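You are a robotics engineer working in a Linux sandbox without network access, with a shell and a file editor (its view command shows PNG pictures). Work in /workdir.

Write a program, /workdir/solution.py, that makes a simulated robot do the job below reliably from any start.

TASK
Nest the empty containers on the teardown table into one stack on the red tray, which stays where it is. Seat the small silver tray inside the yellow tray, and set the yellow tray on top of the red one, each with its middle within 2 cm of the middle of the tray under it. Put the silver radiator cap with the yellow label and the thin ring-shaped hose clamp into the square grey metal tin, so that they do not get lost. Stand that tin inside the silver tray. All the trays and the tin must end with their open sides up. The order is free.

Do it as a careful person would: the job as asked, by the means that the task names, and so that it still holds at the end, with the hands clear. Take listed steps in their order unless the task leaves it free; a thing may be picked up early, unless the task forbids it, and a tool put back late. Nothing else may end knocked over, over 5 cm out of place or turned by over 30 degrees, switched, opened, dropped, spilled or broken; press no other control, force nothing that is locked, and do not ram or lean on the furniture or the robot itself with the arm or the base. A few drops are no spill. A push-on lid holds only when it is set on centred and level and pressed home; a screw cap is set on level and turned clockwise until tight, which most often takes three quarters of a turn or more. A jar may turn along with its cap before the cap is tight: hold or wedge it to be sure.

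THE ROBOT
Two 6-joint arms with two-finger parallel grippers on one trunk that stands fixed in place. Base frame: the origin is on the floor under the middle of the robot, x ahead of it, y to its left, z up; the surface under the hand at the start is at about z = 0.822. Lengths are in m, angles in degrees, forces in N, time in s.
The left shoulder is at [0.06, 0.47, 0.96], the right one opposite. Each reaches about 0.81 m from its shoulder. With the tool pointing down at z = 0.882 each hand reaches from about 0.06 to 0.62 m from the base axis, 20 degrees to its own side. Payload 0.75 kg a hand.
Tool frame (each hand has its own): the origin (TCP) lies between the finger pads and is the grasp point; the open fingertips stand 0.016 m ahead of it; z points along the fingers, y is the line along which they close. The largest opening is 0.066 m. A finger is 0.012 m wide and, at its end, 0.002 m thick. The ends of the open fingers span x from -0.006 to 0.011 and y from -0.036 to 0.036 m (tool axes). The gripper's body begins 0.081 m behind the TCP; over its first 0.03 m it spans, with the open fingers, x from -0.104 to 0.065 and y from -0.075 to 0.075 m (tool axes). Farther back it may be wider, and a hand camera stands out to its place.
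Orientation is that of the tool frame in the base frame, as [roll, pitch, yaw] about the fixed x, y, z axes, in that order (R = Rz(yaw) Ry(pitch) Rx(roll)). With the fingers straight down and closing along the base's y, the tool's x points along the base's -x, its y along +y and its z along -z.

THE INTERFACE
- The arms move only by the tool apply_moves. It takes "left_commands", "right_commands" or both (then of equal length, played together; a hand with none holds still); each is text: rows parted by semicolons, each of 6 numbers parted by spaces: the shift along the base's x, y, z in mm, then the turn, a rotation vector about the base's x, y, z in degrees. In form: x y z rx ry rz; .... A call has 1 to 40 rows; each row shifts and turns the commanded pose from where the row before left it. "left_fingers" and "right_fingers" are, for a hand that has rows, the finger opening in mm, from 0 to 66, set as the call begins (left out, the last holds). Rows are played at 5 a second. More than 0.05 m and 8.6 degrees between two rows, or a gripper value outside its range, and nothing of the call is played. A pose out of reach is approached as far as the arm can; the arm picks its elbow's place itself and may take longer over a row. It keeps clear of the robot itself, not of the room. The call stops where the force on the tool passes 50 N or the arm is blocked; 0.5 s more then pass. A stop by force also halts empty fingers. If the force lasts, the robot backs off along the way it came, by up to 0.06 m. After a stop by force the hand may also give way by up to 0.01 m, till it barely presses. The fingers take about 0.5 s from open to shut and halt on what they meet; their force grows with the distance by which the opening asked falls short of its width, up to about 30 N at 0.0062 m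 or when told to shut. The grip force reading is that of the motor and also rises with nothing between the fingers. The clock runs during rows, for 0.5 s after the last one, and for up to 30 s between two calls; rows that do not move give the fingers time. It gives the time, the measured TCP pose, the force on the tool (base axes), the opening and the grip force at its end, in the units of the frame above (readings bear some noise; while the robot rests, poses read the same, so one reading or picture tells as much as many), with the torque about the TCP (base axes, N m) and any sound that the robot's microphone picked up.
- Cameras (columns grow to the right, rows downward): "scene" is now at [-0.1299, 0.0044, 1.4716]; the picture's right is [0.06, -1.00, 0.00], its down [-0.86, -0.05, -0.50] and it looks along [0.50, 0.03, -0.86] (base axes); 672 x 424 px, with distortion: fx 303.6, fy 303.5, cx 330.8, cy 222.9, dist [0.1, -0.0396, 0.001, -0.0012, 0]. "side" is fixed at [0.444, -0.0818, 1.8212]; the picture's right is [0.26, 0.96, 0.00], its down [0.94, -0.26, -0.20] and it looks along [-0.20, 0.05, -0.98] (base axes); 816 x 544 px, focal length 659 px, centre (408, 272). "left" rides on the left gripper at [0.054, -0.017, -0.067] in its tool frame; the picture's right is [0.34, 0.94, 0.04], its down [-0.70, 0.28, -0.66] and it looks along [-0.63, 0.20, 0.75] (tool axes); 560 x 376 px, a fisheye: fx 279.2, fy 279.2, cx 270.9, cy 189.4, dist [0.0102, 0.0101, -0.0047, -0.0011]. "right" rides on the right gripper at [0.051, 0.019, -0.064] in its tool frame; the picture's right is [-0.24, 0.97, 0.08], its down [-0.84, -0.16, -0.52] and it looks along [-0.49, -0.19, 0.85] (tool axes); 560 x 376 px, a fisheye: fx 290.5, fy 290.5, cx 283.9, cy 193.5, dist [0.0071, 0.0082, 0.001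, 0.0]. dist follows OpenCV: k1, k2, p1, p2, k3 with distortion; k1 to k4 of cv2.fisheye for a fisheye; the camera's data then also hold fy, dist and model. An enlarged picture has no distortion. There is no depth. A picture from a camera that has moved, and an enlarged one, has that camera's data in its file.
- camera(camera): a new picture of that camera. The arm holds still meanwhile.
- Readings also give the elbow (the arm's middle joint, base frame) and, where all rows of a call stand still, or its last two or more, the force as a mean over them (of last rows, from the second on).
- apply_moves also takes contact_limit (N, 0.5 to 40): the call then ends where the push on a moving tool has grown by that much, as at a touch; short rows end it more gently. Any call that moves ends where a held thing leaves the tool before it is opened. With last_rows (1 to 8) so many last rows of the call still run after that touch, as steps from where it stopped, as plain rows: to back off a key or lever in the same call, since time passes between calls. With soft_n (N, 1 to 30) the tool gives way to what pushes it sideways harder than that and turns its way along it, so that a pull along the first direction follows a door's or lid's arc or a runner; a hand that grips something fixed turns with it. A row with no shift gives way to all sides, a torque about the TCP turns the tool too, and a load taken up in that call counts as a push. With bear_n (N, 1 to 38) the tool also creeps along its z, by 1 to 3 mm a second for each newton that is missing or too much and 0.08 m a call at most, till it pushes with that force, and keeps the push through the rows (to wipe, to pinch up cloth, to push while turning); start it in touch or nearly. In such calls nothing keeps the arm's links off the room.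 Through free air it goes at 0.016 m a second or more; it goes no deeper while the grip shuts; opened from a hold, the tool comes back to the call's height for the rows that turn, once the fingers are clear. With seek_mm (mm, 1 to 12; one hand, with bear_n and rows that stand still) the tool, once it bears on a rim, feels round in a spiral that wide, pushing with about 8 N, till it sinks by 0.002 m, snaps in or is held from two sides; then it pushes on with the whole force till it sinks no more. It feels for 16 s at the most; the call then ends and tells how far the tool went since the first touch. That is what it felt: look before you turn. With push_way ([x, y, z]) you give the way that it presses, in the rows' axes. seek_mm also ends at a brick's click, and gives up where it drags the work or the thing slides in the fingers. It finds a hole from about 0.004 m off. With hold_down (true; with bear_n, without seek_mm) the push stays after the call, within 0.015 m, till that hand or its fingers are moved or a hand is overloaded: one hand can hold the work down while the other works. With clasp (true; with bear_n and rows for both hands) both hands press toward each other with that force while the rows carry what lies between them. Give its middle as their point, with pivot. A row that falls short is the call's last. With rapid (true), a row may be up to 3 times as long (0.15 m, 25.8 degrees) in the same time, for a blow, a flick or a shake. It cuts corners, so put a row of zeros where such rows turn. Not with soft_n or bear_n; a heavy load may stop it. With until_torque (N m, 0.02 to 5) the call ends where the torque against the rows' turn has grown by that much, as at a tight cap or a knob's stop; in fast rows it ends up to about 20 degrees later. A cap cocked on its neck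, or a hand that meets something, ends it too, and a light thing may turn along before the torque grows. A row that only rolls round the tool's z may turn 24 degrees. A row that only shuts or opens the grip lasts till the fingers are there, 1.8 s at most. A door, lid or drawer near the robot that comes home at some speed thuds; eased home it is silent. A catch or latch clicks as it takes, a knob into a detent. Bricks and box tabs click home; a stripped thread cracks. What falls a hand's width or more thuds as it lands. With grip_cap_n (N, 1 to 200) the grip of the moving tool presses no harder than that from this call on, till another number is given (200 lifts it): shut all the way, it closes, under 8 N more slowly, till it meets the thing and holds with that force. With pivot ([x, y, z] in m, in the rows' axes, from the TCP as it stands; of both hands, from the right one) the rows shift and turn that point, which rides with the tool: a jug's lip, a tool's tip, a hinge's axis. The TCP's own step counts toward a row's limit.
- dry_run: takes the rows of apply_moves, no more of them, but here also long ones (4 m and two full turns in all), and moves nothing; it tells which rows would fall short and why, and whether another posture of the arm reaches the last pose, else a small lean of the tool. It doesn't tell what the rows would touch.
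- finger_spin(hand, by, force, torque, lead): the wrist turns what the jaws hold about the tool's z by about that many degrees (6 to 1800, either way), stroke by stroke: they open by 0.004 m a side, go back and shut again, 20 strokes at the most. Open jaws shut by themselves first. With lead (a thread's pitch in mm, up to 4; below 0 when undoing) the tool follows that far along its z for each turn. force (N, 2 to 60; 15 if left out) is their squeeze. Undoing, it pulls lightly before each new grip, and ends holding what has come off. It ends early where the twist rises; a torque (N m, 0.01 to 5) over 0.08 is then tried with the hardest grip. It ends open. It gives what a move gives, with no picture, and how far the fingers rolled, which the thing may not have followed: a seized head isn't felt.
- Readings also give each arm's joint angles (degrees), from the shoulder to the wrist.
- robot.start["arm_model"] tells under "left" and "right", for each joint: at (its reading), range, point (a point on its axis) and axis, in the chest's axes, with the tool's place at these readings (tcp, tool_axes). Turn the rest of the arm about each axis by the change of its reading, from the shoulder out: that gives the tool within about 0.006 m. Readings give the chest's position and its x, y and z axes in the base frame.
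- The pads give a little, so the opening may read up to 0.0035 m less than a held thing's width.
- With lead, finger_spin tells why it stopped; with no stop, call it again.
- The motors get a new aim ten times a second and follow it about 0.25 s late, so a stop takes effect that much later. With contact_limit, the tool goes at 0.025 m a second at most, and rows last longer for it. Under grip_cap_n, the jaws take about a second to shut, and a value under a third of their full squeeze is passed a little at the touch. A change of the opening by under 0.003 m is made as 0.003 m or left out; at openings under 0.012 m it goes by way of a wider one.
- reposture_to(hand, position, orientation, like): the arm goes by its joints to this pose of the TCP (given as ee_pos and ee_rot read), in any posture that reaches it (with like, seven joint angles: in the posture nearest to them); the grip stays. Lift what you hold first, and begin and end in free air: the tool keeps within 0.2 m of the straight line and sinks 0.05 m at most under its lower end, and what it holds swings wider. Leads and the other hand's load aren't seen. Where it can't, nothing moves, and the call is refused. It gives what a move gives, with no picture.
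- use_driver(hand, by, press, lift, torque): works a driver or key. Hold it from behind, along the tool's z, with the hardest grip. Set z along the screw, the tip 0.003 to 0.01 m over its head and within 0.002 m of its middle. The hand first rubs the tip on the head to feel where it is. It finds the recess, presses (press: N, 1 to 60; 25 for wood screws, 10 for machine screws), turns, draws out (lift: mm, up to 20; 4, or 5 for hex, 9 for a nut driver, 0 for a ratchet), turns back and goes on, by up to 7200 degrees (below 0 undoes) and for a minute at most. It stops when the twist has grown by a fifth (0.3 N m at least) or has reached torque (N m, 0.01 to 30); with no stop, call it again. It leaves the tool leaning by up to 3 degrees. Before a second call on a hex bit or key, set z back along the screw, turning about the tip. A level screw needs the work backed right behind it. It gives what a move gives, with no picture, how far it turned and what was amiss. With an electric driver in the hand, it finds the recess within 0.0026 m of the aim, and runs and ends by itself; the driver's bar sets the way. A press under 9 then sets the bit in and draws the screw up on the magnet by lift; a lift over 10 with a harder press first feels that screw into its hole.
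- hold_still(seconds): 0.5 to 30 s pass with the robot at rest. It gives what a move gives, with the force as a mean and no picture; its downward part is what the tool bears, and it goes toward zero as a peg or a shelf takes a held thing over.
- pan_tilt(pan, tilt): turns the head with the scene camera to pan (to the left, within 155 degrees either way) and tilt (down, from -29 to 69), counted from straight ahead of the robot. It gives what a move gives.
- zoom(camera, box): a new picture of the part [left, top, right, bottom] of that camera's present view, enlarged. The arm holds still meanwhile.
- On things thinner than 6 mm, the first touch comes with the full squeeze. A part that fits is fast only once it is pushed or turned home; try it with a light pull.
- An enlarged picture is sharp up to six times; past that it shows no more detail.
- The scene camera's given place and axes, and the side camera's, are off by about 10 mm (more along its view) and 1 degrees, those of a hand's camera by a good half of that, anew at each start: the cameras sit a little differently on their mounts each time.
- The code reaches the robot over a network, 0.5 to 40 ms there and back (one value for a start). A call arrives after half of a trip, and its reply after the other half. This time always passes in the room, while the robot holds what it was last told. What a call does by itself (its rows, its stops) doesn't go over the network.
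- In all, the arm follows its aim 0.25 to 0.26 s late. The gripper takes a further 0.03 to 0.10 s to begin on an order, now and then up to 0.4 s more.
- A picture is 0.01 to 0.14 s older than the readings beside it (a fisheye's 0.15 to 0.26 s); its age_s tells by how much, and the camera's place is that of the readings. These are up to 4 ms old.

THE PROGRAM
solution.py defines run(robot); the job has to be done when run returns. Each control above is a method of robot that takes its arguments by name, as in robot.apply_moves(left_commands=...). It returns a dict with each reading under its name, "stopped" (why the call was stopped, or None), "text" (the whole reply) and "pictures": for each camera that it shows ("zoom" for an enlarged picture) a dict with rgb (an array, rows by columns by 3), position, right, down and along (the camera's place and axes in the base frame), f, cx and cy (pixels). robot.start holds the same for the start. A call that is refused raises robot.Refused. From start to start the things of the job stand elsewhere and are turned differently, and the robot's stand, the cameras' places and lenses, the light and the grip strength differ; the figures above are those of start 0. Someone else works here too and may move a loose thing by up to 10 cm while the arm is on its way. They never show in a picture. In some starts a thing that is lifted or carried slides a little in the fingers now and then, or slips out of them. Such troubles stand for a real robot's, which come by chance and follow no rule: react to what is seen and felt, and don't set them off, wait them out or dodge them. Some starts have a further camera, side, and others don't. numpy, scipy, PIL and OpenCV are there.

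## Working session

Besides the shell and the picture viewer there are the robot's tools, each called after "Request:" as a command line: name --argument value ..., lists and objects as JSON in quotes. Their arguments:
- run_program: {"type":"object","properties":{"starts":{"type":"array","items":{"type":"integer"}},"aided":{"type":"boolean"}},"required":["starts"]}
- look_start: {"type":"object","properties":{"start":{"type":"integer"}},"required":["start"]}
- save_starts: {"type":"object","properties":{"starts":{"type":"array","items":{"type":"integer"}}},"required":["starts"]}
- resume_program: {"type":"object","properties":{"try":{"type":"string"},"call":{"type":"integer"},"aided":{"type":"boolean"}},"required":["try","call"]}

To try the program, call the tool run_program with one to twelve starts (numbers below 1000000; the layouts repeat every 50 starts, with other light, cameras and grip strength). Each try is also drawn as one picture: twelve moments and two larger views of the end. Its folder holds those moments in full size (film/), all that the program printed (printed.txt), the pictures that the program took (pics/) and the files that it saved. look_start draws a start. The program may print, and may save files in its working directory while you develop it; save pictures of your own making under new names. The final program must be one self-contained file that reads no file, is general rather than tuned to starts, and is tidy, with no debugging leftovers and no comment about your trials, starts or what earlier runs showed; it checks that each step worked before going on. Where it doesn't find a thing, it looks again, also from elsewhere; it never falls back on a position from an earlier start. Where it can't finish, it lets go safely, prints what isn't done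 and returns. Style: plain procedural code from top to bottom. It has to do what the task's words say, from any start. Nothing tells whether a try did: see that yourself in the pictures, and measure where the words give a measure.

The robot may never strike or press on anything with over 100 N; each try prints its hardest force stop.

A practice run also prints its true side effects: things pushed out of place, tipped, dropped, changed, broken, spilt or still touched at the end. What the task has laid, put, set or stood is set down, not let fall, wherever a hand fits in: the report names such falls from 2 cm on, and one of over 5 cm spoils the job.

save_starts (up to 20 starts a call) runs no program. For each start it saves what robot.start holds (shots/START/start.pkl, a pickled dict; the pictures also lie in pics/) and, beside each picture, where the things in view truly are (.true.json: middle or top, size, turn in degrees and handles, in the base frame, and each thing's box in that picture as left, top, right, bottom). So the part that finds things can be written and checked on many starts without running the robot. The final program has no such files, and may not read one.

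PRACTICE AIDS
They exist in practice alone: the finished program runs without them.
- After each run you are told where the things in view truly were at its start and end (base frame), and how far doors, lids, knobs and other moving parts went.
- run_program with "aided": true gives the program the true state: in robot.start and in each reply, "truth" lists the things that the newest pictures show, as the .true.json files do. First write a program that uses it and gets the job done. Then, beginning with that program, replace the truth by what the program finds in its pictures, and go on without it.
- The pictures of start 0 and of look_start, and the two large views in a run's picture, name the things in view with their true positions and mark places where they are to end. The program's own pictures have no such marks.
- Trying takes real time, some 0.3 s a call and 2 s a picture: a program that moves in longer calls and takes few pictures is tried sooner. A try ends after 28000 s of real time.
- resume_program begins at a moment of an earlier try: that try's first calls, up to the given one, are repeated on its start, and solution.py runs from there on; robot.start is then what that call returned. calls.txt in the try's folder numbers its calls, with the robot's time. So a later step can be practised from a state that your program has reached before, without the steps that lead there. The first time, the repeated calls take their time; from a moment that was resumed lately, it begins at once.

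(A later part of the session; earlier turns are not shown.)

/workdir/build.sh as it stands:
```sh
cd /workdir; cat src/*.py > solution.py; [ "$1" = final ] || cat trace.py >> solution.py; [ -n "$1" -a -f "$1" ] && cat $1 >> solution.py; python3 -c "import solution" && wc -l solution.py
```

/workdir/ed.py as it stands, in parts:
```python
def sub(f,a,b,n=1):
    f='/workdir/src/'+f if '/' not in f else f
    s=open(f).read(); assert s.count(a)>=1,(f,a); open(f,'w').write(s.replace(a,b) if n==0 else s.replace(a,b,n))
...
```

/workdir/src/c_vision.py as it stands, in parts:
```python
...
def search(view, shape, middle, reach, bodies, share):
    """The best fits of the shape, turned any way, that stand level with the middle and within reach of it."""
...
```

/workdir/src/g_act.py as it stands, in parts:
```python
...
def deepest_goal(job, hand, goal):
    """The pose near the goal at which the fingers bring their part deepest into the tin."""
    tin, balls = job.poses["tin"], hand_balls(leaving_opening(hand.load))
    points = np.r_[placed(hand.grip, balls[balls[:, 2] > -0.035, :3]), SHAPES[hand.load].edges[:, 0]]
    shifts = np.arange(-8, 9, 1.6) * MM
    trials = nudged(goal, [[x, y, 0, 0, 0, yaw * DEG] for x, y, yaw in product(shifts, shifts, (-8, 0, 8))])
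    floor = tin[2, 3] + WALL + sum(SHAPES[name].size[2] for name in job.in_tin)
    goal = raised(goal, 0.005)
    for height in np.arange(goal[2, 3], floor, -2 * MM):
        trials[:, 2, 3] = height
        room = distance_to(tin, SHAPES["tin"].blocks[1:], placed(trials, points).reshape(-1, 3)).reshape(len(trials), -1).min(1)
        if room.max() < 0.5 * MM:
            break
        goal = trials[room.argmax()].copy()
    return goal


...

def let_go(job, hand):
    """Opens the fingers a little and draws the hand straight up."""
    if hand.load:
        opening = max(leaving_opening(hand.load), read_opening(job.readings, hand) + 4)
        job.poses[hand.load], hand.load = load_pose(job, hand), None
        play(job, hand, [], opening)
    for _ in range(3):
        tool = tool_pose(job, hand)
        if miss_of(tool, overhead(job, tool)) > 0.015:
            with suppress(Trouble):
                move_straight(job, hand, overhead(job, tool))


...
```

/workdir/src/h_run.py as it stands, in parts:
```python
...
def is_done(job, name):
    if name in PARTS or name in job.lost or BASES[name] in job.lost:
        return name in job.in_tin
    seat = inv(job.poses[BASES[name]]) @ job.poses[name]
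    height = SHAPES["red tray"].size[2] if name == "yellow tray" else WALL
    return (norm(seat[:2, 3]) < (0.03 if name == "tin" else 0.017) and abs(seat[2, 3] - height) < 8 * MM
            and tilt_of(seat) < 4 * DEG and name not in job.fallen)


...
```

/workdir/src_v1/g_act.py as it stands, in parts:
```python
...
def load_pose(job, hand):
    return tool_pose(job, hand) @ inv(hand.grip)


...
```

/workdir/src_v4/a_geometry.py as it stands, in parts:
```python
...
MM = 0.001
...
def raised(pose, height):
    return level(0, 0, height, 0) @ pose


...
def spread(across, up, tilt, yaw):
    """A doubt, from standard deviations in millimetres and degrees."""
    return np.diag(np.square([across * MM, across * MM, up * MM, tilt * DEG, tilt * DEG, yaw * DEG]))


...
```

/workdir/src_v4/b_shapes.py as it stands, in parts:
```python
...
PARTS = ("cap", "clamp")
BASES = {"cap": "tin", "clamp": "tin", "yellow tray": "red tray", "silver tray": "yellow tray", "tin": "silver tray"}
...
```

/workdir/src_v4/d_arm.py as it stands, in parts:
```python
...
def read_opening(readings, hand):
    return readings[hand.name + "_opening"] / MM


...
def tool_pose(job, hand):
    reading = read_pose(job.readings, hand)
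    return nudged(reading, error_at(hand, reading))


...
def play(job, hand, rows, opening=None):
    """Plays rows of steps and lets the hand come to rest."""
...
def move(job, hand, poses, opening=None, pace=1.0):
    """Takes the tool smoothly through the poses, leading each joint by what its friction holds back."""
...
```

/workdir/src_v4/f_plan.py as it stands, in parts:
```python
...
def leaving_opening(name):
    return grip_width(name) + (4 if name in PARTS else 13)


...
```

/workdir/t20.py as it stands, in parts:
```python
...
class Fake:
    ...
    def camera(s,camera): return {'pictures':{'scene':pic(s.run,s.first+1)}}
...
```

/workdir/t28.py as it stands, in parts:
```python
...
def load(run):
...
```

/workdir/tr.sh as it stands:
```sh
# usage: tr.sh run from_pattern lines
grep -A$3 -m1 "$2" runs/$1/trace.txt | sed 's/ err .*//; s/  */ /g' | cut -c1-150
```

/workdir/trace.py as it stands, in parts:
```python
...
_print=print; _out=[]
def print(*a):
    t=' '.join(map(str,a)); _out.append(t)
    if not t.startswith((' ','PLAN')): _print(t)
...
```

```bash
cd /workdir && cat > t33.py <<'E'
import glob,pickle,numpy as np
for f in sorted(glob.glob('runs/0*/log.pkl')):
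    if int(f[5:8])<12: continue
    try: L=pickle.load(open(f,'rb'))
    except Exception as e: continue
    prev=None; out=[]
    R=[r for r in L['rec']]
    for i,(k,a,o) in enumerate(R):
        if isinstance(o,str): continue
        for h in('left','right'):
            if k=='apply_moves' and h+'_fingers' in a and prev and prev.get(h+'_grip_force',0)>8 and a[h+'_fingers']>30:
                nxt=[x[2][h+'_opening']*1000 for x in R[i+1:i+4] if not isinstance(x[2],str) and h+'_opening' in x[2]]
                out.append('#%d %.1f->%.1f got %.1f F%.1f then %.1f'%(i+1,prev[h+'_opening']*1000,a[h+'_fingers'],o[h+'_opening']*1000,o[h+'_grip_force'],nxt[0] if nxt else -1))
        if 'left_opening' in o: prev=o
    print(f[5:-8],' | '.join(out))
E
python3 t33.py | cut -c1-200
```

```text
012_start16 #36 43.7->49.0 got 48.9 F0.1 then 48.9 | #66 38.2->43.9 got 44.2 F0.1 then 44.2
012_start17 #36 43.8->49.1 got 48.8 F0.0 then 48.8 | #64 38.0->43.9 got 42.9 F0.1 then 42.9
012_start20 #33 44.2->49.0 got 49.0 F0.1 then 49.1 | #61 38.4->44.0 got 43.7 F0.0 then 44.2
012_start21 #33 43.8->49.0 got 48.2 F0.1 then 48.8 | #78 38.0->44.1 got 42.8 F0.0 then 45.2
012_start22 #28 0.0->49.0 got 48.7 F0.1 then 48.7 | #114 38.3->44.0 got 44.1 F0.0 then 44.1
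012_start7 #60 43.7->49.0 got 48.8 F0.1 then 48.8 | #88 38.0->44.0 got 44.0 F0.2 then 44.0
013_start17 #36 43.8->49.1 got 48.8 F0.2 then 48.8 | #64 38.1->43.9 got 42.5 F0.1 then 42.5
013_start23 #33 43.4->49.0 got 47.4 F0.0 then 47.4 | #62 38.0->44.0 got 43.9 F0.1 then 44.0
013_start24 #60 44.0->49.1 got 48.2 F0.0 then 49.0 | #86 38.5->43.9 got 43.5 F0.1 then 43.5
013_start26 #34 43.9->49.0 got 49.0 F0.1 then 49.0 | #62 38.1->43.9 got 43.3 F0.1 then 44.9
014_start10 
014_start11 
014_start12 
014_start13 
014_start25 
014_start27 
014_start28 
014_start29 
014_start6 
014_start8 
015_start10 #32 43.9->49.0 got 48.8 F0.1 then 48.8 | #58 39.7->43.9 got 43.3 F0.1 then 43.7
015_start12 #29 0.0->48.9 got 48.8 F0.0 then 48.8 | #77 38.0->44.1 got 44.1 F0.0 then 44.1
015_start24 #32 44.0->49.1 got 49.0 F0.1 then 49.0 | #60 38.4->43.9 got 43.9 F0.1 then 44.0
015_start25 #36 43.7->49.1 got 48.7 F0.1 then 48.7 | #64 38.2->43.9 got 44.2 F0.1 then 44.2
015_start26 #34 43.9->49.0 got 49.0 F0.2 then 49.0 | #62 38.1->44.0 got 44.0 F0.1 then 44.0
015_start27 #33 43.7->49.2 got 48.7 F0.2 then 48.7 | #62 38.1->43.9 got 44.2 F0.0 then 44.2
015_start28 #32 43.9->48.9 got 49.0 F0.0 then 49.0 | #60 38.2->43.9 got 44.2 F0.1 then 44.2
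015_start29 #34 43.8->49.0 got 49.0 F0.1 then 49.0 | #62 38.3->44.0 got 42.6 F0.1 then 42.6
016_start12 #50 42.2->48.9 got 49.0 F0.1 then 49.0 | #80 38.2->44.1 got 44.1 F0.1 then 44.1
016_start18 #34 42.1->48.9 got 49.1 F0.0 then 49.1 | #63 38.2->44.0 got 44.2 F0.0 then 44.2
016_start22 #35 42.0->49.0 got 49.0 F0.1 then 49.0 | #62 38.0->44.1 got 44.9 F0.0 then 44.9
017_start52 #32 43.9->49.0 got 49.0 F0.0 then 49.0 | #61 38.2->44.1 got 44.2 F0.0 then 44.2
017_start56 #34 43.8->49.0 got 47.2 F0.2 then 50.2 | #63 38.1->44.0 got 44.2 F0.1 then 44.2
017_start61 #33 43.7->48.9 got 47.3 F0.1 then 47.3 | #61 38.0->44.0 got 43.9 F0.1 then 43.9
017_start63 #37 43.2->48.9 got 47.8 F0.0 then 49.2 | #82 38.2->44.0 got 44.2 F0.1 then 44.2
017_start65 #48 43.9->48.9 got 48.8 F0.0 then 48.8 | #75 38.0->44.1 got 43.9 F0.1 then 43.9
017_start67 #36 42.1->49.1 got 46.9 F0.0 then 49.9 | #64 38.1->43.9 got 44.0 F0.1 then 44.0
017_start69 #50 43.7->49.1 got 48.7 F0.0 then 48.7 | #78 37.9->44.1 got 42.0 F0.1 then 44.6
017_start73 #36 43.7->48.9 got 48.8 F0.0 then 48.8 | #67 38.2->44.0 got 43.9 F0.1 then 44.2
017_start75 #31 43.2->49.1 got 48.4 F0.0 then 49.1 | #59 38.0->44.0 got 43.9 F0.0 then 43.9
018_start51 #32 43.8->48.9 got 48.9 F0.0 then 48.9 | #60 38.1->43.9 got 43.5 F0.1 then 44.1
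018_start53 #37 43.7->49.1 got 48.8 F0.1 then 48.8 | #65 38.0->44.0 got 43.9 F0.1 then 43.9
018_start54 #32 43.8->49.1 got 48.7 F0.0 then 48.7 | #58 38.3->44.0 got 43.2 F0.0 then 43.2
018_start57 #33 43.9->49.0 got 48.8 F0.0 then 48.9 | #61 38.1->44.0 got 43.3 F0.0 then 43.7
018_start58 #32 43.4->49.3 got 47.2 F0.1 then 50.2 | #60 38.0->43.9 got 44.0 F0.0 then 44.0
018_start59 #51 42.9->49.1 got 48.9 F0.1 then 48.9 | #79 39.5->43.9 got 44.5 F0.0 then 44.5
018_start66 #52 43.9->49.0 got 48.8 F0.0 then 48.8 | #82 38.0->43.9 got 43.9 F0.0 then 43.9
018_start70 #42 43.7->49.1 got 48.7 F0.1 then 48.7 | #69 38.1->43.9 got 44.2 F0.0 then 44.2
018_start72 #34 43.7->49.0 got 48.8 F0.1 then 48.8 | #61 38.1->44.1 got 44.5 F0.2 then 44.5
018_start74 #34 43.2->49.1 got 49.0 F0.1 then 49.0 | #80 38.9->43.9 got 38.9 F0.1 then 43.6
018_start78 #32 43.7->48.9 got 48.5 F0.0 then 48.6 | #60 38.2->43.9 got 44.1 F0.0 then 44.1
018_start79 #54 42.8->49.0 got 48.6 F0.1 then 48.6 | #84 38.0->44.1 got 42.8 F0.1 then 44.1
019_start100 #34 44.5->49.2 got 49.0 F0.1 then 49.3 | #62 38.0->44.0 got 42.8 F0.0 then 42.8
019_start105 #50 43.8->49.0 got 48.7 F0.1 then 48.7 | #82 38.0->44.0 got 42.3 F0.0 then 42.3
019_start107 #33 43.7->49.0 got 48.7 F0.0 then 48.7 | #61 37.8->44.1 got 44.0 F0.0 then 44.0
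019_start109 #51 44.0->49.1 got 48.6 F0.1 then 48.9 | #79 39.9->43.9 got 43.3 F0.0 then 44.0
019_start114 #43 44.4->49.1 got 48.2 F0.1 then 49.4 | #71 38.1->44.0 got 44.1 F0.0 then 44.1
019_start121 #33 43.8->49.0 got 48.6 F0.0 then 48.8 | #61 38.1->44.1 got 43.7 F0.0 then 44.0
019_start25 #36 43.7->49.1 got 48.7 F0.1 then 48.7 | #64 37.9->44.0 got 43.9 F0.1 then 43.9
019_start57 #33 43.9->49.0 got 48.8 F0.1 then 48.9 | #61 37.9->44.0 got 43.9 F0.0 then 43.9
019_start59 #33 43.9->49.1 got 47.3 F0.0 then 48.9 | #61 39.8->43.9 got 43.4 F0.0 then 43.9
019_start63 #37 43.2->48.9 got 48.2 F0.0 then 49.2 | #65 38.2->44.0 got 44.2 F0.1 then 44.2
020_start101 #32 44.0->49.0 got 46.5 F0.0 then 49.5 | #60 38.2->43.9 got 44.2 F0.1 then 44.2
020_start103 #33 43.8->49.1 got 48.6 F0.0 then 48.8 | #61 38.1->44.0 got 42.4 F0.1 then 45.1
020_start106 #32 43.9->49.0 got 49.0 F0.1 then 49.0 | #79 38.2->43.8 got 43.6 F0.0 then 44.3
020_start107 #33 43.7->49.0 got 48.7 F0.1 then 48.7 | #61 38.1->44.1 got 43.7 F0.0 then 44.0
020_start110 #32 43.7->49.0 got 48.6 F0.0 then 48.6 | #58 39.9->44.0 got 43.7 F0.1 then 43.7
020_start118 #54 43.6->49.0 got 48.4 F0.0 then 48.6 | #83 38.2->44.0 got 44.3 F0.0 then 44.3
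021_start102 #33 43.7->49.1 got 48.9 F0.0 then 48.9 | #62 38.1->44.1 got 44.0 F0.1 then 44.0
021_start104 #31 43.8->49.1 got 48.8 F0.1 then 48.8 | #57 38.3->44.0 got 44.2 F0.0 then 44.2
021_start107 #49 47.4->51.4 got 51.2 F0.1 then 51.5 | #86 38.1->44.0 got 44.0 F0.1 then 44.0
021_start108 #32 43.8->49.2 got 48.9 F0.0 then 48.9 | #60 38.1->43.9 got 43.8 F0.0 then 44.1
021_start109 #51 44.4->49.1 got 48.9 F0.0 then 49.4 | #79 39.9->44.0 got 42.4 F0.1 then 42.4
021_start111 #33 43.7->49.0 got 48.4 F0.1 then 48.6 | #63 38.2->43.9 got 44.2 F0.1 then 44.2
021_start112 #32 43.9->49.0 got 49.0 F0.0 then 49.0 | #60 38.1->44.0 got 42.2 F0.1 then 44.9
021_start113 #33 43.7->48.8 got 48.4 F0.1 then 48.7 | #61 38.1->44.1 got 43.1 F0.0 then 44.0
021_start115 #32 43.9->48.9 got 49.0 F0.2 then 49.0 | #59 38.2->44.0 got 44.2 F0.1 then 44.2
021_start23 #35 43.8->49.0 got 48.7 F0.1 then 48.8 | #76 38.1->44.0 got 39.0 F0.1 then 39.0
021_start26 #34 43.7->49.0 got 48.6 F0.1 then 48.6 | #62 38.1->43.9 got 44.0 F0.1 then 44.0
021_start57 #35 43.9->49.0 got 48.9 F0.0 then 48.9 | #63 38.1->44.0 got 44.1 F0.1 then 44.1
```

```bash
cd /workdir && sh tr.sh 021_start23 "PLAN clamp" 60
```

```text
PLAN clamp right -> tin lean 14 cost 1.5 carry 73-102 grip [ 0.4 0.0 19.6] goal [ 586.5 -235.3 870.5] yaw 2 0s
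 #56 move right [ 99.5 482.4 -115.8] miss [ -1.2 -0.1 -10.2 -0.7 1.0 0.1] strain 0.00
 #57 sight red tr m0.82 n65 ok [-1.5 9.4 -1.2 -0.7 0.5 -0.8]
 #57 sight yellow m0.80 n84 ok [ 0.2 1.6 0.2 -0.4 0.1 -0.2]
 #57 sight silver m0.63 n115 ok [-0.2 0.2 0.1 -0.0 0.0 -0.0]
 #57 sight clamp m0.72 n34 ok [-0.0 0.1 -0.1 0.0 -0.0 -0.0]
 #58 move right [ 2.7 -11.2 -95.3] miss [-0.5 -0.2 3.8 0.4 -0.2 -0.3] strain 0.00
 #59 sight red tr m0.77 n34 ok [-0.1 -0.9 1.4 -0.1 0.2 -0.0]
 #59 sight yellow m0.79 n73 ok [ 0.3 0.0 -0.3 -0.1 0.1 0.0]
 #59 sight silver m0.53 n115 NO [0.0 0.0 0.0 0.0 0.0 0.0]
 #59 sight clamp m0.74 n69 ok [ 0.2 -0.1 -0.6 0.1 -0.1 0.0]
 #60 move right [ 0.1 1.1 -36.2] miss [-1.7 -1.0 0.1 0.0 -0.1 0.3] strain 0.00
 #61 sight red tr m0.77 n25 ok [ 0.1 -0.1 -0.0 -0.0 0.1 -0.1]
 #61 sight yellow m0.81 n58 ok [ 0.1 -0.1 -0.3 0.0 -0.1 0.0]
 #61 sight silver m0.49 n115 NO [0.0 0.0 0.0 0.0 0.0 0.0]
 #61 sight clamp m0.66 n70 ok [ 0.2 0.1 -0.4 0.0 -0.1 0.0]
 #62 move right [ 1.4 1.2 -16.4] miss [-1.7 -0.4 -0.7 0.1 -0.1 0.4] strain 0.00
 #63 sight red tr m0.80 n20 ok [-0.1 -0.1 0.0 -0.0 0.0 0.0]
 #63 sight yellow m0.81 n47 ok [ 0.0 -0.1 -0.2 -0.0 -0.1 0.0]
 #63 sight silver m0.47 n115 NO [0.0 0.0 0.0 0.0 0.0 0.0]
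 #63 sight clamp m0.62 n70 ok [ 0.1 0.1 -0.2 0.0 -0.0 0.0]
 #65 move right [ 0.0 0.0 73.0] miss [ 0.9 -0.2 -4.9 -0.7 0.6 -0.3] strain 0.00
 #66 sight red tr m0.83 n31 ok [-0.1 0.7 0.9 0.0 0.1 -0.0]
 #66 sight yellow m0.80 n68 ok [ 0.1 -0.1 -0.3 0.0 -0.0 0.0]
 #66 sight silver m0.61 n108 ok [-0.3 0.0 0.0 -0.0 -0.0 -0.0]
 #66 grip m0.50 n69 [ 0.0 -0.1 0.9 0.6 0.2 0.1] open 38.1
 #68 move right [ 225.2 -133.5 32.4] miss [ 1.0 0.7 -4.3 -2.2 0.3 -0.2] strain 0.11
 #69 sight red tr m0.81 n11 ok [ 1.2 -4.6 -1.9 -0.5 -0.1 0.1]
 #69 grip m0.54 n69 [ 0.1 -0.1 -0.1 -0.1 0.1 0.1] open 38.1
 #69 sight tin m0.66 n42 ok [-0.9 -3.4 2.7 0.6 -0.2 0.6]
 load cla over base [ 1.4 -8.0 98.1] tilt 2.3 TRUE [ 5.0 -9.0 98.0] tilt 1
 #70 move right [ -1.4 7.3 -16.2] miss [ 0.2 0.8 3.8 0.5 -0.2 0.1] strain 0.17
 #71 sight red tr m0.80 n12 ok [ 0.2 -0.3 0.1 0.1 -0.0 -0.2]
 #71 grip m0.57 n69 [ 0.1 -0.0 -0.1 -0.2 -0.0 0.1] open 38.1
 #71 sight tin m0.54 n44 ok [-0.2 -0.6 0.5 0.1 -0.2 0.1]
 load cla over base [ 0.5 0.1 86.1] tilt 0.7 TRUE [ 4.0 0.0 86.0] tilt 1
 #72 move right [-0.4 0.1 -4.3] miss [-0.3 0.7 1.6 -0.1 -0.4 0.0] strain 0.10
 #73 sight red tr m0.80 n12 ok [-0.2 0.0 -0.0 0.0 0.0 0.0]
 #73 grip m0.59 n69 [ 0.0 0.0 -0.0 0.0 -0.1 0.2] open 38.1
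 #73 sight tin m0.67 n41 ok [-0.0 -0.1 -0.3 0.2 -0.0 0.0]
 load cla over base [-0.4 0.7 83.1] tilt 0.5 TRUE [ 3.0 1.0 83.0] tilt 1
 #74 move right [ -2.7 -0.6 -39.1] miss [-3.2 0.0 -5.4 -0.2 0.7 0.0] strain 0.03
 #75 sight red tr m0.89 n7 ok [-0.3 -0.2 -0.3 -0.0 0.0 0.0]
 #75 grip m0.56 n48 [-0.1 0.0 0.0 -0.1 0.3 0.1] open 38.1
 #75 sight tin m0.56 n53 ok [-0.0 -0.0 0.4 -0.0 -0.1 0.0]
 load cla over base [-7.0 -0.2 38.7] tilt 0.9 TRUE [-3.0 0.0 38.0] tilt 1
 #77 move right [ 0.0 0.0 118.4] miss [ 2.4 1.8 -1.2 0.1 0.7 -0.2] strain 0.61
 #78 sight red tr m0.78 n15 ok [-0.8 -0.5 -0.5 -0.0 0.1 -0.2]
 #78 sight tin m0.16 n55 NO [0.0 0.0 0.0 0.0 0.0 0.0]
 #78 in tin clamp m0.07 w0 False
 TEXT 80 None ['heard: thud, thud, thud, thud']
 #80 move right [-321.6 -345.9 101.1] miss [ 4.8 -1.1 18.4 1.4 -1.8 -0.1] strain 0.00
 #81 fit tin m0.07 w2 [ 612.8 -218.3 823.1] yaw -117.7 tilt 1.2 from guess [ 26.3 17.0 -2.5 0.1 -1.5 -119.8]
 #85 fit tin m0.25 w2 [ 515.3 -175.2 870.5] yaw 70.4 tilt 1.2 from guess [19.1 -7.4 2.1 1.7 8.9 71.6]
 #87 move right [ 321.7 345.8 -102.8] miss [ -2.0 -0.1 -16.7 4.2 -10.6 -0.2] strain 1.67
 #88 sight red tr m0.80 n24 ok [-0.4 0.4 -1.4 0.1 -0.2 -0.2]
 #90 move right [-324.1 -345.0 102.5] miss [ 0.9 -0.1 16.7 0.5 -1.3 0.1] strain 0.00
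 #92 move right [ 159.1 480.1 -101.1] miss [ -0.8 -1.0 -13.4 -1.1 0.8 -0.1] strain 0.67
 #93 sight red tr m0.81 n73 ok [ 2.4 7.8 -0.9 -0.4 -0.2 0.0]
 #93 sight yellow m0.67 n20 ok [ 0.0 0.5 0.1 -0.2 0.0 -0.1]
 #93 sight silver m0.75 n50 ok [-0.5 -0.2 -0.3 0.0 -0.1 0.0]
```

```bash
cd /workdir && cat > t34.py <<'E'
import glob,pickle,re,numpy as np
rows=[]
for f in sorted(glob.glob('runs/0*/log.pkl')):
    if int(f[5:8])<17: continue
    L=pickle.load(open(f,'rb')); T=open(f[:-7]+'trace.txt').read().split('\n')
    R=L['rec']
    for i,l in enumerate(T):
        m=re.search(r'#(\d+) in tin (\w+) m(\S+)',l)
        if not m: continue
        n=int(m[1]); 
        j=max(k for k in range(i) if 'over base' in T[k]); mv=max(k for k in range(j) if ' move ' in T[k]); pl=max(k for k in range(j) if T[k].startswith('PLAN'))
        e=np.array(re.search(r'over base \[(.*?)\]',T[j])[1].split(),float)
        t=re.search(r'TRUE \[(.*?)\]',T[j]); t=np.array(t[1].split(),float) if t else e*np.nan
        miss=np.array(re.search(r'miss \[(.*?)\]',T[mv])[1].split(),float)
        k=max(k for k in range(n) if R[k][0]=='apply_moves' and any('fingers' in a for a in R[k][1]))
        h=[a for a in R[k][1] if 'fingers' in a][0][:-8]
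        short=R[k][1][h+'_fingers']-R[k][2][h+'_opening']*1000
        rows.append((m[2],f[5:-8],re.search(r'lean (\d+)',T[pl])[1],e[2],t[2],miss[2],np.hypot(*miss[:2]),short))
for r in sorted(rows,key=lambda r:(r[0],r[-1])): print('%s %s L%s z%.0f t%.0f dz%.1f xy%.1f s%.1f'%r)
E
python3 t34.py | awk '{printf "%s%s", $0, (NR%2? " || ":"\n")}' | sed 's/start//g'
```

```text
cap 021_115 L0 z35 t33 dz1.9 xy1.4 s-0.1 || cap 017_52 L0 z33 t31 dz0.8 xy2.4 s0.0
cap 018_51 L0 z33 t32 dz2.3 xy1.3 s0.0 || cap 020_106 L0 z32 t31 dz1.4 xy1.6 s0.0
cap 021_112 L0 z32 t31 dz0.8 xy1.1 s0.0 || cap 017_65 L0 z34 t32 dz0.6 xy1.6 s0.1
cap 017_73 L21 z46 t44 dz4.1 xy3.5 s0.1 || cap 018_74 L0 z38 t37 dz0.9 xy2.2 s0.1
cap 021_57 L7 z34 t33 dz1.2 xy1.8 s0.1 || cap 018_57 L7 z34 t33 dz2.0 xy1.6 s0.2
cap 018_66 L0 z34 t32 dz1.1 xy1.8 s0.2 || cap 018_72 L0 z33 t32 dz0.5 xy1.2 s0.2
cap 019_57 L7 z32 t31 dz-0.6 xy2.1 s0.2 || cap 021_107 L14 z37 t37 dz1.0 xy1.3 s0.2
cap 018_59 L7 z38 t38 dz1.1 xy1.8 s0.2 || cap 019_100 L0 z31 t31 dz0.9 xy0.8 s0.2
cap 021_102 L0 z31 t30 dz1.4 xy2.7 s0.2 || cap 021_109 L0 z31 t32 dz1.1 xy2.4 s0.2
cap 018_53 L0 z30 t30 dz-0.1 xy2.6 s0.3 || cap 019_105 L14 z36 t35 dz2.0 xy3.2 s0.3
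cap 019_107 L7 z31 t32 dz-0.1 xy2.6 s0.3 || cap 020_107 L7 z32 t33 dz1.6 xy1.6 s0.3
cap 021_104 L0 z29 t29 dz0.1 xy1.1 s0.3 || cap 021_23 L14 z39 t38 dz1.3 xy3.1 s0.3
cap 021_108 L0 z31 t30 dz0.2 xy1.4 s0.3 || cap 017_69 L7 z34 t35 dz2.9 xy1.2 s0.4
cap 018_54 L0 z31 t30 dz0.2 xy1.9 s0.4 || cap 018_70 L1 z32 t31 dz1.7 xy0.1 s0.4
cap 018_78 L0 z32 t30 dz1.0 xy2.2 s0.4 || cap 019_25 L0 z33 t31 dz2.5 xy2.5 s0.4
cap 021_113 L0 z32 t31 dz0.5 xy2.5 s0.4 || cap 018_79 L0 z36 t35 dz2.1 xy1.8 s0.4
cap 019_121 L7 z34 t32 dz1.3 xy2.3 s0.4 || cap 020_110 L0 z32 t31 dz1.4 xy0.9 s0.4
cap 021_26 L0 z31 t30 dz2.2 xy1.7 s0.4 || cap 019_109 L0 z33 t34 dz0.6 xy0.7 s0.5
cap 020_103 L0 z30 t30 dz0.6 xy1.6 s0.5 || cap 020_118 L0 z34 t33 dz2.2 xy2.1 s0.6
cap 021_111 L0 z34 t33 dz1.4 xy2.2 s0.6 || cap 019_63 L0 z35 t33 dz1.1 xy2.5 s0.7
cap 017_75 L0 z32 t31 dz-0.1 xy2.2 s0.7 || cap 019_114 L7 z32 t32 dz-0.1 xy0.2 s0.9
cap 017_63 L0 z35 t33 dz0.8 xy2.3 s1.1 || cap 017_61 L0 z34 t33 dz0.9 xy1.7 s1.6
cap 019_59 L0 z29 t30 dz-0.4 xy2.2 s1.8 || cap 017_56 L0 z30 t28 dz-1.3 xy1.0 s1.8
cap 018_58 L0 z33 t33 dz0.8 xy1.7 s2.1 || cap 017_67 L0 z38 t38 dz0.7 xy0.8 s2.2
cap 020_101 L0 z32 t32 dz1.5 xy2.6 s2.5 || clamp 018_59 L21 z48 t47 dz3.5 xy2.1 s-0.6
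clamp 018_72 L0 z40 t41 dz0.1 xy1.4 s-0.4 || clamp 018_70 L0 z41 t40 dz2.8 xy1.8 s-0.3
clamp 020_101 L7 z40 t39 dz2.0 xy1.8 s-0.3 || clamp 021_111 L0 z40 t40 dz-0.1 xy0.6 s-0.3
clamp 020_118 L7 z35 t35 dz1.2 xy0.8 s-0.3 || clamp 017_56 L0 z40 t39 dz-0.1 xy2.1 s-0.2
clamp 017_63 L0 z41 t39 dz1.7 xy2.0 s-0.2 || clamp 018_78 L0 z44 t43 dz2.7 xy0.8 s-0.2
clamp 019_63 L7 z40 t39 dz1.3 xy1.4 s-0.2 || clamp 021_104 L0 z37 t37 dz-0.7 xy2.6 s-0.2
clamp 021_115 L0 z40 t40 dz0.1 xy1.2 s-0.2 || clamp 017_52 L7 z36 t35 dz1.5 xy1.3 s-0.1
clamp 017_67 L0 z40 t39 dz2.3 xy1.7 s-0.1 || clamp 018_58 L0 z41 t40 dz1.7 xy1.7 s-0.1
clamp 019_114 L7 z38 t37 dz0.7 xy2.2 s-0.1 || clamp 021_26 L0 z45 t43 dz10.5 xy5.5 s-0.1
clamp 021_57 L0 z43 t44 dz3.5 xy3.6 s-0.1 || clamp 018_66 L0 z42 t41 dz1.4 xy2.2 s0.0
clamp 021_107 L7 z43 t44 dz6.7 xy0.7 s0.0 || clamp 017_61 L0 z41 t40 dz-0.4 xy0.9 s0.1
clamp 017_73 L14 z44 t43 dz1.0 xy2.7 s0.1 || clamp 017_75 L7 z40 t39 dz1.0 xy2.1 s0.1
clamp 018_53 L0 z40 t40 dz1.0 xy1.2 s0.1 || clamp 019_107 L7 z36 t38 dz-0.4 xy2.1 s0.1
clamp 019_25 L0 z41 t40 dz1.2 xy1.4 s0.1 || clamp 019_57 L0 z41 t40 dz2.8 xy0.7 s0.1
clamp 021_102 L0 z36 t35 dz0.0 xy1.5 s0.1 || clamp 021_108 L0 z40 t39 dz0.5 xy1.2 s0.1
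clamp 020_106 L0 z37 t36 dz-0.8 xy1.6 s0.2 || clamp 017_65 L0 z39 t39 dz0.6 xy0.7 s0.2
clamp 020_110 L14 z43 t44 dz-0.5 xy1.9 s0.3 || clamp 018_51 L7 z37 t37 dz-0.4 xy1.4 s0.4
clamp 019_121 L7 z36 t36 dz-0.5 xy3.1 s0.4 || clamp 020_107 L7 z36 t37 dz-0.3 xy2.2 s0.4
clamp 019_59 L21 z46 t45 dz-0.6 xy2.2 s0.5 || clamp 019_109 L14 z43 t43 dz-0.3 xy1.4 s0.6
clamp 018_57 L7 z38 t38 dz0.7 xy1.4 s0.7 || clamp 018_54 L0 z37 t38 dz-0.6 xy0.6 s0.8
clamp 021_113 L7 z38 t37 dz3.0 xy2.4 s1.0 || clamp 019_100 L0 z38 t37 dz0.1 xy1.5 s1.2
clamp 018_79 L0 z35 t34 dz2.8 xy1.1 s1.3 || clamp 020_103 L0 z40 t40 dz0.5 xy2.5 s1.6
clamp 021_109 L14 z45 t46 dz1.0 xy1.4 s1.6 || clamp 019_105 L7 z39 t39 dz2.5 xy2.2 s1.7
clamp 021_112 L0 z39 t39 dz0.2 xy2.0 s1.8 || clamp 017_69 L0 z38 t38 dz-0.3 xy1.1 s2.1
clamp 018_74 L0 z36 t35 dz1.6 xy1.1 s5.0 || clamp 021_23 L14 z39 t38 dz-5.4 xy3.2 s5.0
```

```bash
cd /workdir && cp -r src src_v5 && cat > /tmp/e.py <<'E'
from ed import *
sub('src/g_act.py','''def let_go(job, hand):
    """Opens the fingers a little and draws the hand straight up."""
    if hand.load:
        opening = max(leaving_opening(hand.load), read_opening(job.readings, hand) + 4)
        job.poses[hand.load], hand.load = load_pose(job, hand), None
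        play(job, hand, [], opening)
''','''def open_fingers(job, hand):
    """Opens the fingers a little. Where they wedge in the tin and would lift it, they ease off and open higher up."""
    name, opening = hand.load, max(leaving_opening(hand.load), read_opening(job.readings, hand) + 4)
    job.poses[name], hand.load = load_pose(job, hand), None
    play(job, hand, [], opening)
    for _ in range(3):
        reached = read_opening(job.readings, hand)
        if name in PARTS and reached < opening - 1:
            move(job, hand, [raised(tool_pose(job, hand), 5 * MM)], max(reached - 3, 0))
            play(job, hand, [], opening)


def let_go(job, hand):
    """Lets go of any load and draws the hand straight up."""
    if hand.load:
        open_fingers(job, hand)
''')
sub('src/g_act.py','if room.max() < 0.5 * MM:','if room.max() < 1.5 * MM:')
sub('src/h_run.py','''    if name in PARTS or name in job.lost or BASES[name] in job.lost:
        return name in job.in_tin
''','''    if name in job.lost or BASES[name] in job.lost:
        return False
    if name in PARTS:
        return name in job.in_tin
''')
E
cat ed.py; PYTHONPATH=. python3 /tmp/e.py && sh build.sh
```

```text
def sub(f,a,b,n=1):
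    f='/workdir/src/'+f if '/' not in f else f
    s=open(f).read(); assert s.count(a)>=1,(f,a); open(f,'w').write(s.replace(a,b) if n==0 else s.replace(a,b,n))
def between(f,a,b,new):
    f='/workdir/src/'+f if '/' not in f else f
    s=open(f).read(); i=s.index(a); j=len(s) if b is None else s.index(b,i+1); open(f,'w').write(s[:i]+new+s[j:])
1485 solution.py
```

```bash
cd /workdir && cat > inj_wedge.py <<'E'

def run(robot):
    job = SimpleNamespace(robot=robot, readings=dict(robot.start), table=0.825, poses={}, setbacks=[])
    hand = SimpleNamespace(name='right', shoulder=np.array([0.06,-0.47,0.96]), ways=np.zeros(6), error=np.zeros(6), error_heading=0.0, doubt=spread(14, 14, 2.5, 3), load='clamp', grip=np.eye(4))
    _p=play
    def pl(job,hand,rows,opening=None):
        _p(job,hand,rows,opening); _print(opening, read_opening(job.readings,hand), job.readings['right_ee_pos'])
    globals()['play']=pl
    let_go(job,hand)
    robot.camera(camera='right')
E
sh build.sh inj_wedge.py; sed -n 73,78p runs/021_start23/calls.txt | cut -c1-150
```

```text
1495 solution.py
73 236.4 s camera
74 241.0 s apply_moves
75 241.0 s camera
76 247.3 s apply_moves
77 252.4 s apply_moves
78 252.4 s camera
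```

Request:
resume_program --try "021_start23" --call 75 --aided true

```text
start 23: the program ran to its end; ended at 257 s after 7 calls; force stops 0; side effects: none; picture: runs/022_start23/film.png
truly, at the start (base frame, m): bolt tray middle [0.374, 0.088, 0.825], turned -87.0 degrees; sorting tray middle [0.46, 0.298, 0.831], turned -93.0 degrees; parts tray middle [0.51, -0.019, 0.831], turned -91.0 degrees; radiator cap middle [0.423, -0.211, 0.824], turned -49.0 degrees; screw tin middle [0.585, -0.214, 0.846], turned -86.0 degrees; hose clamp middle [0.358, -0.084, 0.817], turned 91.0 degrees
truly, at the end (base frame, m): bolt tray middle [0.374, 0.088, 0.825], turned -87.0 degrees; sorting tray middle [0.46, 0.298, 0.831], turned -93.0 degrees; parts tray middle [0.51, -0.019, 0.831], turned -91.0 degrees; radiator cap middle [0.586, -0.216, 0.828], turned 3.0 degrees; screw tin middle [0.585, -0.216, 0.846], turned -86.0 degrees; hose clamp middle [0.586, -0.216, 0.845], turned 6.0 degrees; fitted oil filter middle [0.758, -0.119, 0.902], turned -53.0 degrees; oil filter housing middle [0.758, -0.119, 0.834], turned -53.0 degrees; wiring harness middle [0.706, -0.46, 0.839], turned -120.0 degrees; coolant tank cap middle [0.79, 0.083, 0.933], turned -109.0 degrees; assembly lube tin middle [0.878, -0.068, 0.829], turned -119.0 degrees; valve spring middle [0.553, 0.493, 0.837], turned -159.0 degrees; rocker arm middle [0.926, -0.143, 0.822], turned -128.0 degrees; rocker arm middle [0.57, 0.595, 0.822], turned -110.0 degrees; coolant tank middle [0.8, 0.112, 0.867], turned -109.0 degrees; maxi fuse middle [0.577, 0.435, 0.816], turned -146.0 degrees
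44.0 39.0 [0.5785, -0.2203, 0.8662]
36.0 38.3 [0.5781, -0.2206, 0.8675]
44.0 40.9 [0.5782, -0.2206, 0.8677]
37.9 37.900000000000006 [0.5781, -0.2214, 0.8698]
44.0 43.2 [0.578, -0.2213, 0.8699]
None 43.9 [0.58, -0.218, 0.9924]
```

```bash
cd /workdir && sh build.sh
```

```text
1485 solution.py
```

Request:
run_program --starts '[23,74,101,67,58,59,73,69]' --aided true

```text
start 23: the program ran to its end; ended at 469 s after 230 calls; force stops 0; side effects: none; picture: runs/023_start23/film.png
truly, at the start (base frame, m): bolt tray middle [0.374, 0.088, 0.825], turned -87.0 degrees; sorting tray middle [0.46, 0.298, 0.831], turned -93.0 degrees; parts tray middle [0.51, -0.019, 0.831], turned -91.0 degrees; radiator cap middle [0.423, -0.211, 0.824], turned -49.0 degrees; screw tin middle [0.585, -0.214, 0.846], turned -86.0 degrees; hose clamp middle [0.358, -0.084, 0.817], turned 91.0 degrees
truly, at the end (base frame, m): bolt tray middle [0.512, -0.022, 0.869], turned -82.0 degrees; sorting tray middle [0.513, -0.022, 0.871], turned -81.0 degrees; parts tray middle [0.51, -0.019, 0.831], turned -91.0 degrees; radiator cap middle [0.51, -0.017, 0.876], turned 6.0 degrees; screw tin middle [0.511, -0.025, 0.894], turned -83.0 degrees; hose clamp middle [0.525, -0.043, 0.881], turned 31.0 degrees; camshaft middle [0.432, -0.732, 0.835], turned -85.0 degrees; valve spring middle [0.553, 0.493, 0.837], turned -159.0 degrees; wiring harness middle [0.485, -0.765, 0.849], turned -85.0 degrees; rocker arm middle [0.57, 0.595, 0.822], turned -110.0 degrees; maxi fuse middle [0.577, 0.435, 0.816], turned -146.0 degrees
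Done.
calls 230 pictures 129 cpu 141

start 74: the program ran to its end; ended at 505 s after 256 calls; force stops 0; side effects: none; picture: runs/023_start74/film.png
truly, at the start (base frame, m): bolt tray middle [0.29, 0.023, 0.827], turned -100.0 degrees; sorting tray middle [0.438, 0.185, 0.833], turned -92.0 degrees; parts tray middle [0.459, -0.183, 0.833], turned 80.0 degrees; radiator cap middle [0.297, -0.383, 0.826], turned 136.0 degrees; screw tin middle [0.424, -0.369, 0.848], turned -109.0 degrees; hose clamp middle [0.291, -0.206, 0.819], turned -21.0 degrees; coolant tank cap middle [0.662, -0.036, 0.934], turned -138.0 degrees; fitted oil filter middle [0.62, -0.241, 0.903], turned -93.0 degrees; piston tray middle [0.594, 0.186, 0.828], turned -90.0 degrees; coolant tank middle [0.685, -0.016, 0.869], turned -138.0 degrees
truly, at the end (base frame, m): bolt tray middle [0.457, -0.183, 0.871], turned -89.0 degrees; sorting tray middle [0.457, -0.184, 0.873], turned -89.0 degrees; parts tray middle [0.459, -0.183, 0.833], turned 80.0 degrees; radiator cap middle [0.444, -0.189, 0.878], turned 128.0 degrees; screw tin middle [0.454, -0.184, 0.896], turned -88.0 degrees; hose clamp middle [0.472, -0.171, 0.884], turned 54.0 degrees; camshaft middle [0.284, -0.798, 0.837], turned -90.0 degrees; wiring harness middle [0.334, -0.835, 0.851], turned -90.0 degrees; rocker arm middle [0.538, 0.512, 0.823], turned -115.0 degrees; wiring harness middle [0.533, -0.566, 0.84], turned -120.0 degrees; valve spring middle [0.57, 0.435, 0.839], turned -160.0 degrees; valve lifter middle [0.563, 0.67, 0.826], turned 48.0 degrees; flange bolt middle [0.587, 0.548, 0.819], turned -175.0 degrees; flange bolt middle [0.596, 0.492, 0.819], turned -56.0 degrees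; timing cover middle [0.494, -0.808, 0.858], turned -110.0 degrees
Done.
calls 256 pictures 142 cpu 149

start 101: the program ran to its end; ended at 496 s after 234 calls; force stops 0; side effects: none; picture: runs/023_start101/film.png
truly, at the start (base frame, m): bolt tray middle [0.351, 0.022, 0.826], turned -89.0 degrees; sorting tray middle [0.496, 0.112, 0.832], turned -86.0 degrees; parts tray middle [0.496, -0.113, 0.832], turned 91.0 degrees; radiator cap middle [0.322, -0.26, 0.825], turned -102.0 degrees; screw tin middle [0.532, -0.303, 0.847], turned 158.0 degrees; hose clamp middle [0.349, -0.103, 0.818], turned 24.0 degrees
truly, at the end (base frame, m): bolt tray middle [0.497, -0.113, 0.87], turned -100.0 degrees; sorting tray middle [0.497, -0.113, 0.872], turned -99.0 degrees; parts tray middle [0.496, -0.113, 0.832], turned 91.0 degrees; radiator cap middle [0.497, -0.128, 0.877], turned -31.0 degrees; screw tin middle [0.497, -0.115, 0.895], turned 169.0 degrees; hose clamp middle [0.508, -0.097, 0.882], turned 1.0 degrees; camshaft middle [0.32, -0.808, 0.837], turned -92.0 degrees; wiring harness middle [0.369, -0.846, 0.85], turned -92.0 degrees; valve spring middle [0.58, 0.419, 0.838], turned -125.0 degrees; rocker arm middle [0.607, 0.496, 0.823], turned -117.0 degrees
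the cap is not where it was
Done.
calls 234 pictures 135 cpu 150

start 67: the program ran to its end; ended at 590 s after 271 calls; force stops 0; side effects: none; picture: runs/023_start67/film.png
truly, at the start (base frame, m): bolt tray middle [0.322, 0.087, 0.836], turned -81.0 degrees; sorting tray middle [0.451, 0.22, 0.842], turned -80.0 degrees; parts tray middle [0.484, -0.155, 0.842], turned -54.0 degrees; radiator cap middle [0.339, -0.314, 0.835], turned 38.0 degrees; screw tin middle [0.515, -0.353, 0.857], turned 17.0 degrees; hose clamp middle [0.323, -0.087, 0.828], turned 68.0 degrees; fitted oil filter middle [0.672, -0.143, 0.912], turned -72.0 degrees; piston tray middle [0.613, 0.234, 0.837], turned -87.0 degrees
truly, at the end (base frame, m): bolt tray middle [0.487, -0.152, 0.88], turned -63.0 degrees; sorting tray middle [0.486, -0.153, 0.882], turned -63.0 degrees; parts tray middle [0.484, -0.155, 0.842], turned -54.0 degrees; radiator cap middle [0.484, -0.153, 0.887], turned 71.0 degrees; screw tin middle [0.485, -0.152, 0.905], turned 27.0 degrees; hose clamp middle [0.487, -0.146, 0.904], turned 72.0 degrees; camshaft middle [0.353, -0.765, 0.846], turned -87.0 degrees; valve spring middle [0.517, 0.452, 0.848], turned 144.0 degrees; wiring harness middle [0.405, -0.799, 0.86], turned -87.0 degrees; rocker arm middle [0.54, 0.557, 0.832], turned -112.0 degrees; maxi fuse middle [0.53, 0.363, 0.826], turned -139.0 degrees; flange bolt middle [0.599, 0.539, 0.829], turned -53.0 degrees; flange bolt middle [0.587, 0.595, 0.829], turned -172.0 degrees; relay middle [0.604, 0.422, 0.84], turned 121.0 degrees
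Done.
calls 271 pictures 154 cpu 297

start 58: the program ran to its end; ended at 503 s after 237 calls; force stops 0; side effects: none; picture: runs/023_start58/film.png
truly, at the start (base frame, m): bolt tray middle [0.329, 0.045, 0.833], turned -95.0 degrees; sorting tray middle [0.475, 0.062, 0.839], turned -94.0 degrees; parts tray middle [0.446, -0.178, 0.839], turned 156.0 degrees; radiator cap middle [0.325, -0.342, 0.831], turned -36.0 degrees; screw tin middle [0.451, -0.41, 0.854], turned 88.0 degrees; hose clamp middle [0.286, -0.135, 0.825], turned -62.0 degrees; fitted oil filter middle [0.632, -0.318, 0.909], turned -79.0 degrees; oil filter housing middle [0.632, -0.318, 0.842], turned -79.0 degrees; piston tray middle [0.63, 0.132, 0.834], turned -94.0 degrees
truly, at the end (base frame, m): bolt tray middle [0.447, -0.178, 0.877], turned -14.0 degrees; sorting tray middle [0.447, -0.178, 0.879], turned 166.0 degrees; parts tray middle [0.446, -0.178, 0.839], turned 156.0 degrees; radiator cap middle [0.449, -0.181, 0.883], turned -49.0 degrees; screw tin middle [0.447, -0.179, 0.902], turned 76.0 degrees; hose clamp middle [0.447, -0.187, 0.901], turned -102.0 degrees; camshaft middle [0.252, -0.828, 0.843], turned -94.0 degrees; wiring harness middle [0.3, -0.869, 0.856], turned -94.0 degrees; valve spring middle [0.569, 0.389, 0.845], turned 152.0 degrees; wiring harness middle [0.577, -0.649, 0.846], turned -80.0 degrees; rocker arm middle [0.597, 0.461, 0.829], turned -119.0 degrees; timing cover middle [0.461, -0.853, 0.864], turned -114.0 degrees
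the cap is not where it was
Done.
calls 237 pictures 133 cpu 145

start 59: the program ran to its end; ended at 473 s after 230 calls; force stops 0; side effects: none; picture: runs/023_start59/film.png
truly, at the start (base frame, m): bolt tray middle [0.363, 0.248, 0.833], turned -80.0 degrees; sorting tray middle [0.496, 0.298, 0.839], turned -77.0 degrees; parts tray middle [0.504, 0.015, 0.839], turned -81.0 degrees; radiator cap middle [0.394, -0.145, 0.832], turned 99.0 degrees; screw tin middle [0.48, -0.278, 0.854], turned 36.0 degrees; hose clamp middle [0.362, 0.054, 0.825], turned -46.0 degrees
truly, at the end (base frame, m): bolt tray middle [0.509, 0.019, 0.877], turned -72.0 degrees; sorting tray middle [0.506, 0.016, 0.879], turned -71.0 degrees; parts tray middle [0.504, 0.015, 0.839], turned -81.0 degrees; radiator cap middle [0.504, 0.013, 0.884], turned 59.0 degrees; screw tin middle [0.507, 0.017, 0.902], turned 17.0 degrees; hose clamp middle [0.507, 0.028, 0.9], turned -51.0 degrees; camshaft middle [0.454, -0.691, 0.843], turned -84.0 degrees; valve spring middle [0.577, 0.523, 0.845], turned -118.0 degrees; rocker arm middle [0.548, 0.634, 0.83], turned -117.0 degrees; wiring harness middle [0.508, -0.722, 0.857], turned -84.0 degrees
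Done.
calls 230 pictures 128 cpu 130

start 73: the program ran to its end; ended at 461 s after 228 calls; force stops 0; side effects: none; picture: runs/023_start73/film.png
truly, at the start (base frame, m): bolt tray middle [0.374, 0.088, 0.825], turned -87.0 degrees; sorting tray middle [0.46, 0.298, 0.831], turned -93.0 degrees; parts tray middle [0.51, -0.019, 0.831], turned -91.0 degrees; radiator cap middle [0.423, -0.211, 0.824], turned -49.0 degrees; screw tin middle [0.585, -0.214, 0.846], turned -86.0 degrees; hose clamp middle [0.358, -0.084, 0.817], turned 91.0 degrees
truly, at the end (base frame, m): bolt tray middle [0.511, -0.021, 0.869], turned -82.0 degrees; sorting tray middle [0.512, -0.018, 0.871], turned -81.0 degrees; parts tray middle [0.51, -0.019, 0.831], turned -91.0 degrees; radiator cap middle [0.507, -0.024, 0.876], turned 2.0 degrees; screw tin middle [0.508, -0.02, 0.894], turned -82.0 degrees; hose clamp middle [0.508, -0.018, 0.893], turned 2.0 degrees; camshaft middle [0.432, -0.732, 0.835], turned -85.0 degrees; valve spring middle [0.553, 0.493, 0.837], turned -159.0 degrees; wiring harness middle [0.485, -0.765, 0.849], turned -85.0 degrees; rocker arm middle [0.57, 0.595, 0.822], turned -110.0 degrees; maxi fuse middle [0.577, 0.435, 0.816], turned -146.0 degrees
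Done.
calls 228 pictures 125 cpu 129

start 69: the program ran to its end; ended at 480 s after 235 calls; force stops 0; side effects: none; picture: runs/023_start69/film.png
truly, at the start (base frame, m): bolt tray middle [0.329, 0.085, 0.839], turned -92.0 degrees; sorting tray middle [0.468, 0.247, 0.845], turned -91.0 degrees; parts tray middle [0.499, -0.104, 0.845], turned 75.0 degrees; radiator cap middle [0.319, -0.376, 0.838], turned -144.0 degrees; screw tin middle [0.432, -0.327, 0.86], turned 28.0 degrees; hose clamp middle [0.326, -0.041, 0.831], turned 154.0 degrees; fitted oil filter middle [0.66, -0.255, 0.916], turned -123.0 degrees; oil filter housing middle [0.66, -0.255, 0.848], turned -123.0 degrees; coolant tank cap middle [0.709, -0.051, 0.947], turned -136.0 degrees
truly, at the end (base frame, m): bolt tray middle [0.5, -0.105, 0.883], turned -96.0 degrees; sorting tray middle [0.501, -0.103, 0.885], turned -95.0 degrees; parts tray middle [0.499, -0.104, 0.845], turned 75.0 degrees; radiator cap middle [0.502, -0.108, 0.89], turned -140.0 degrees; screw tin middle [0.501, -0.105, 0.908], turned -5.0 degrees; hose clamp middle [0.492, -0.097, 0.907], turned 129.0 degrees; camshaft middle [0.297, -0.792, 0.85], turned -92.0 degrees; wiring harness middle [0.347, -0.83, 0.863], turned -92.0 degrees; valve spring middle [0.548, 0.39, 0.851], turned 139.0 degrees; wiring harness middle [0.577, -0.578, 0.853], turned -79.0 degrees
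Done.
calls 235 pictures 131 cpu 143
```

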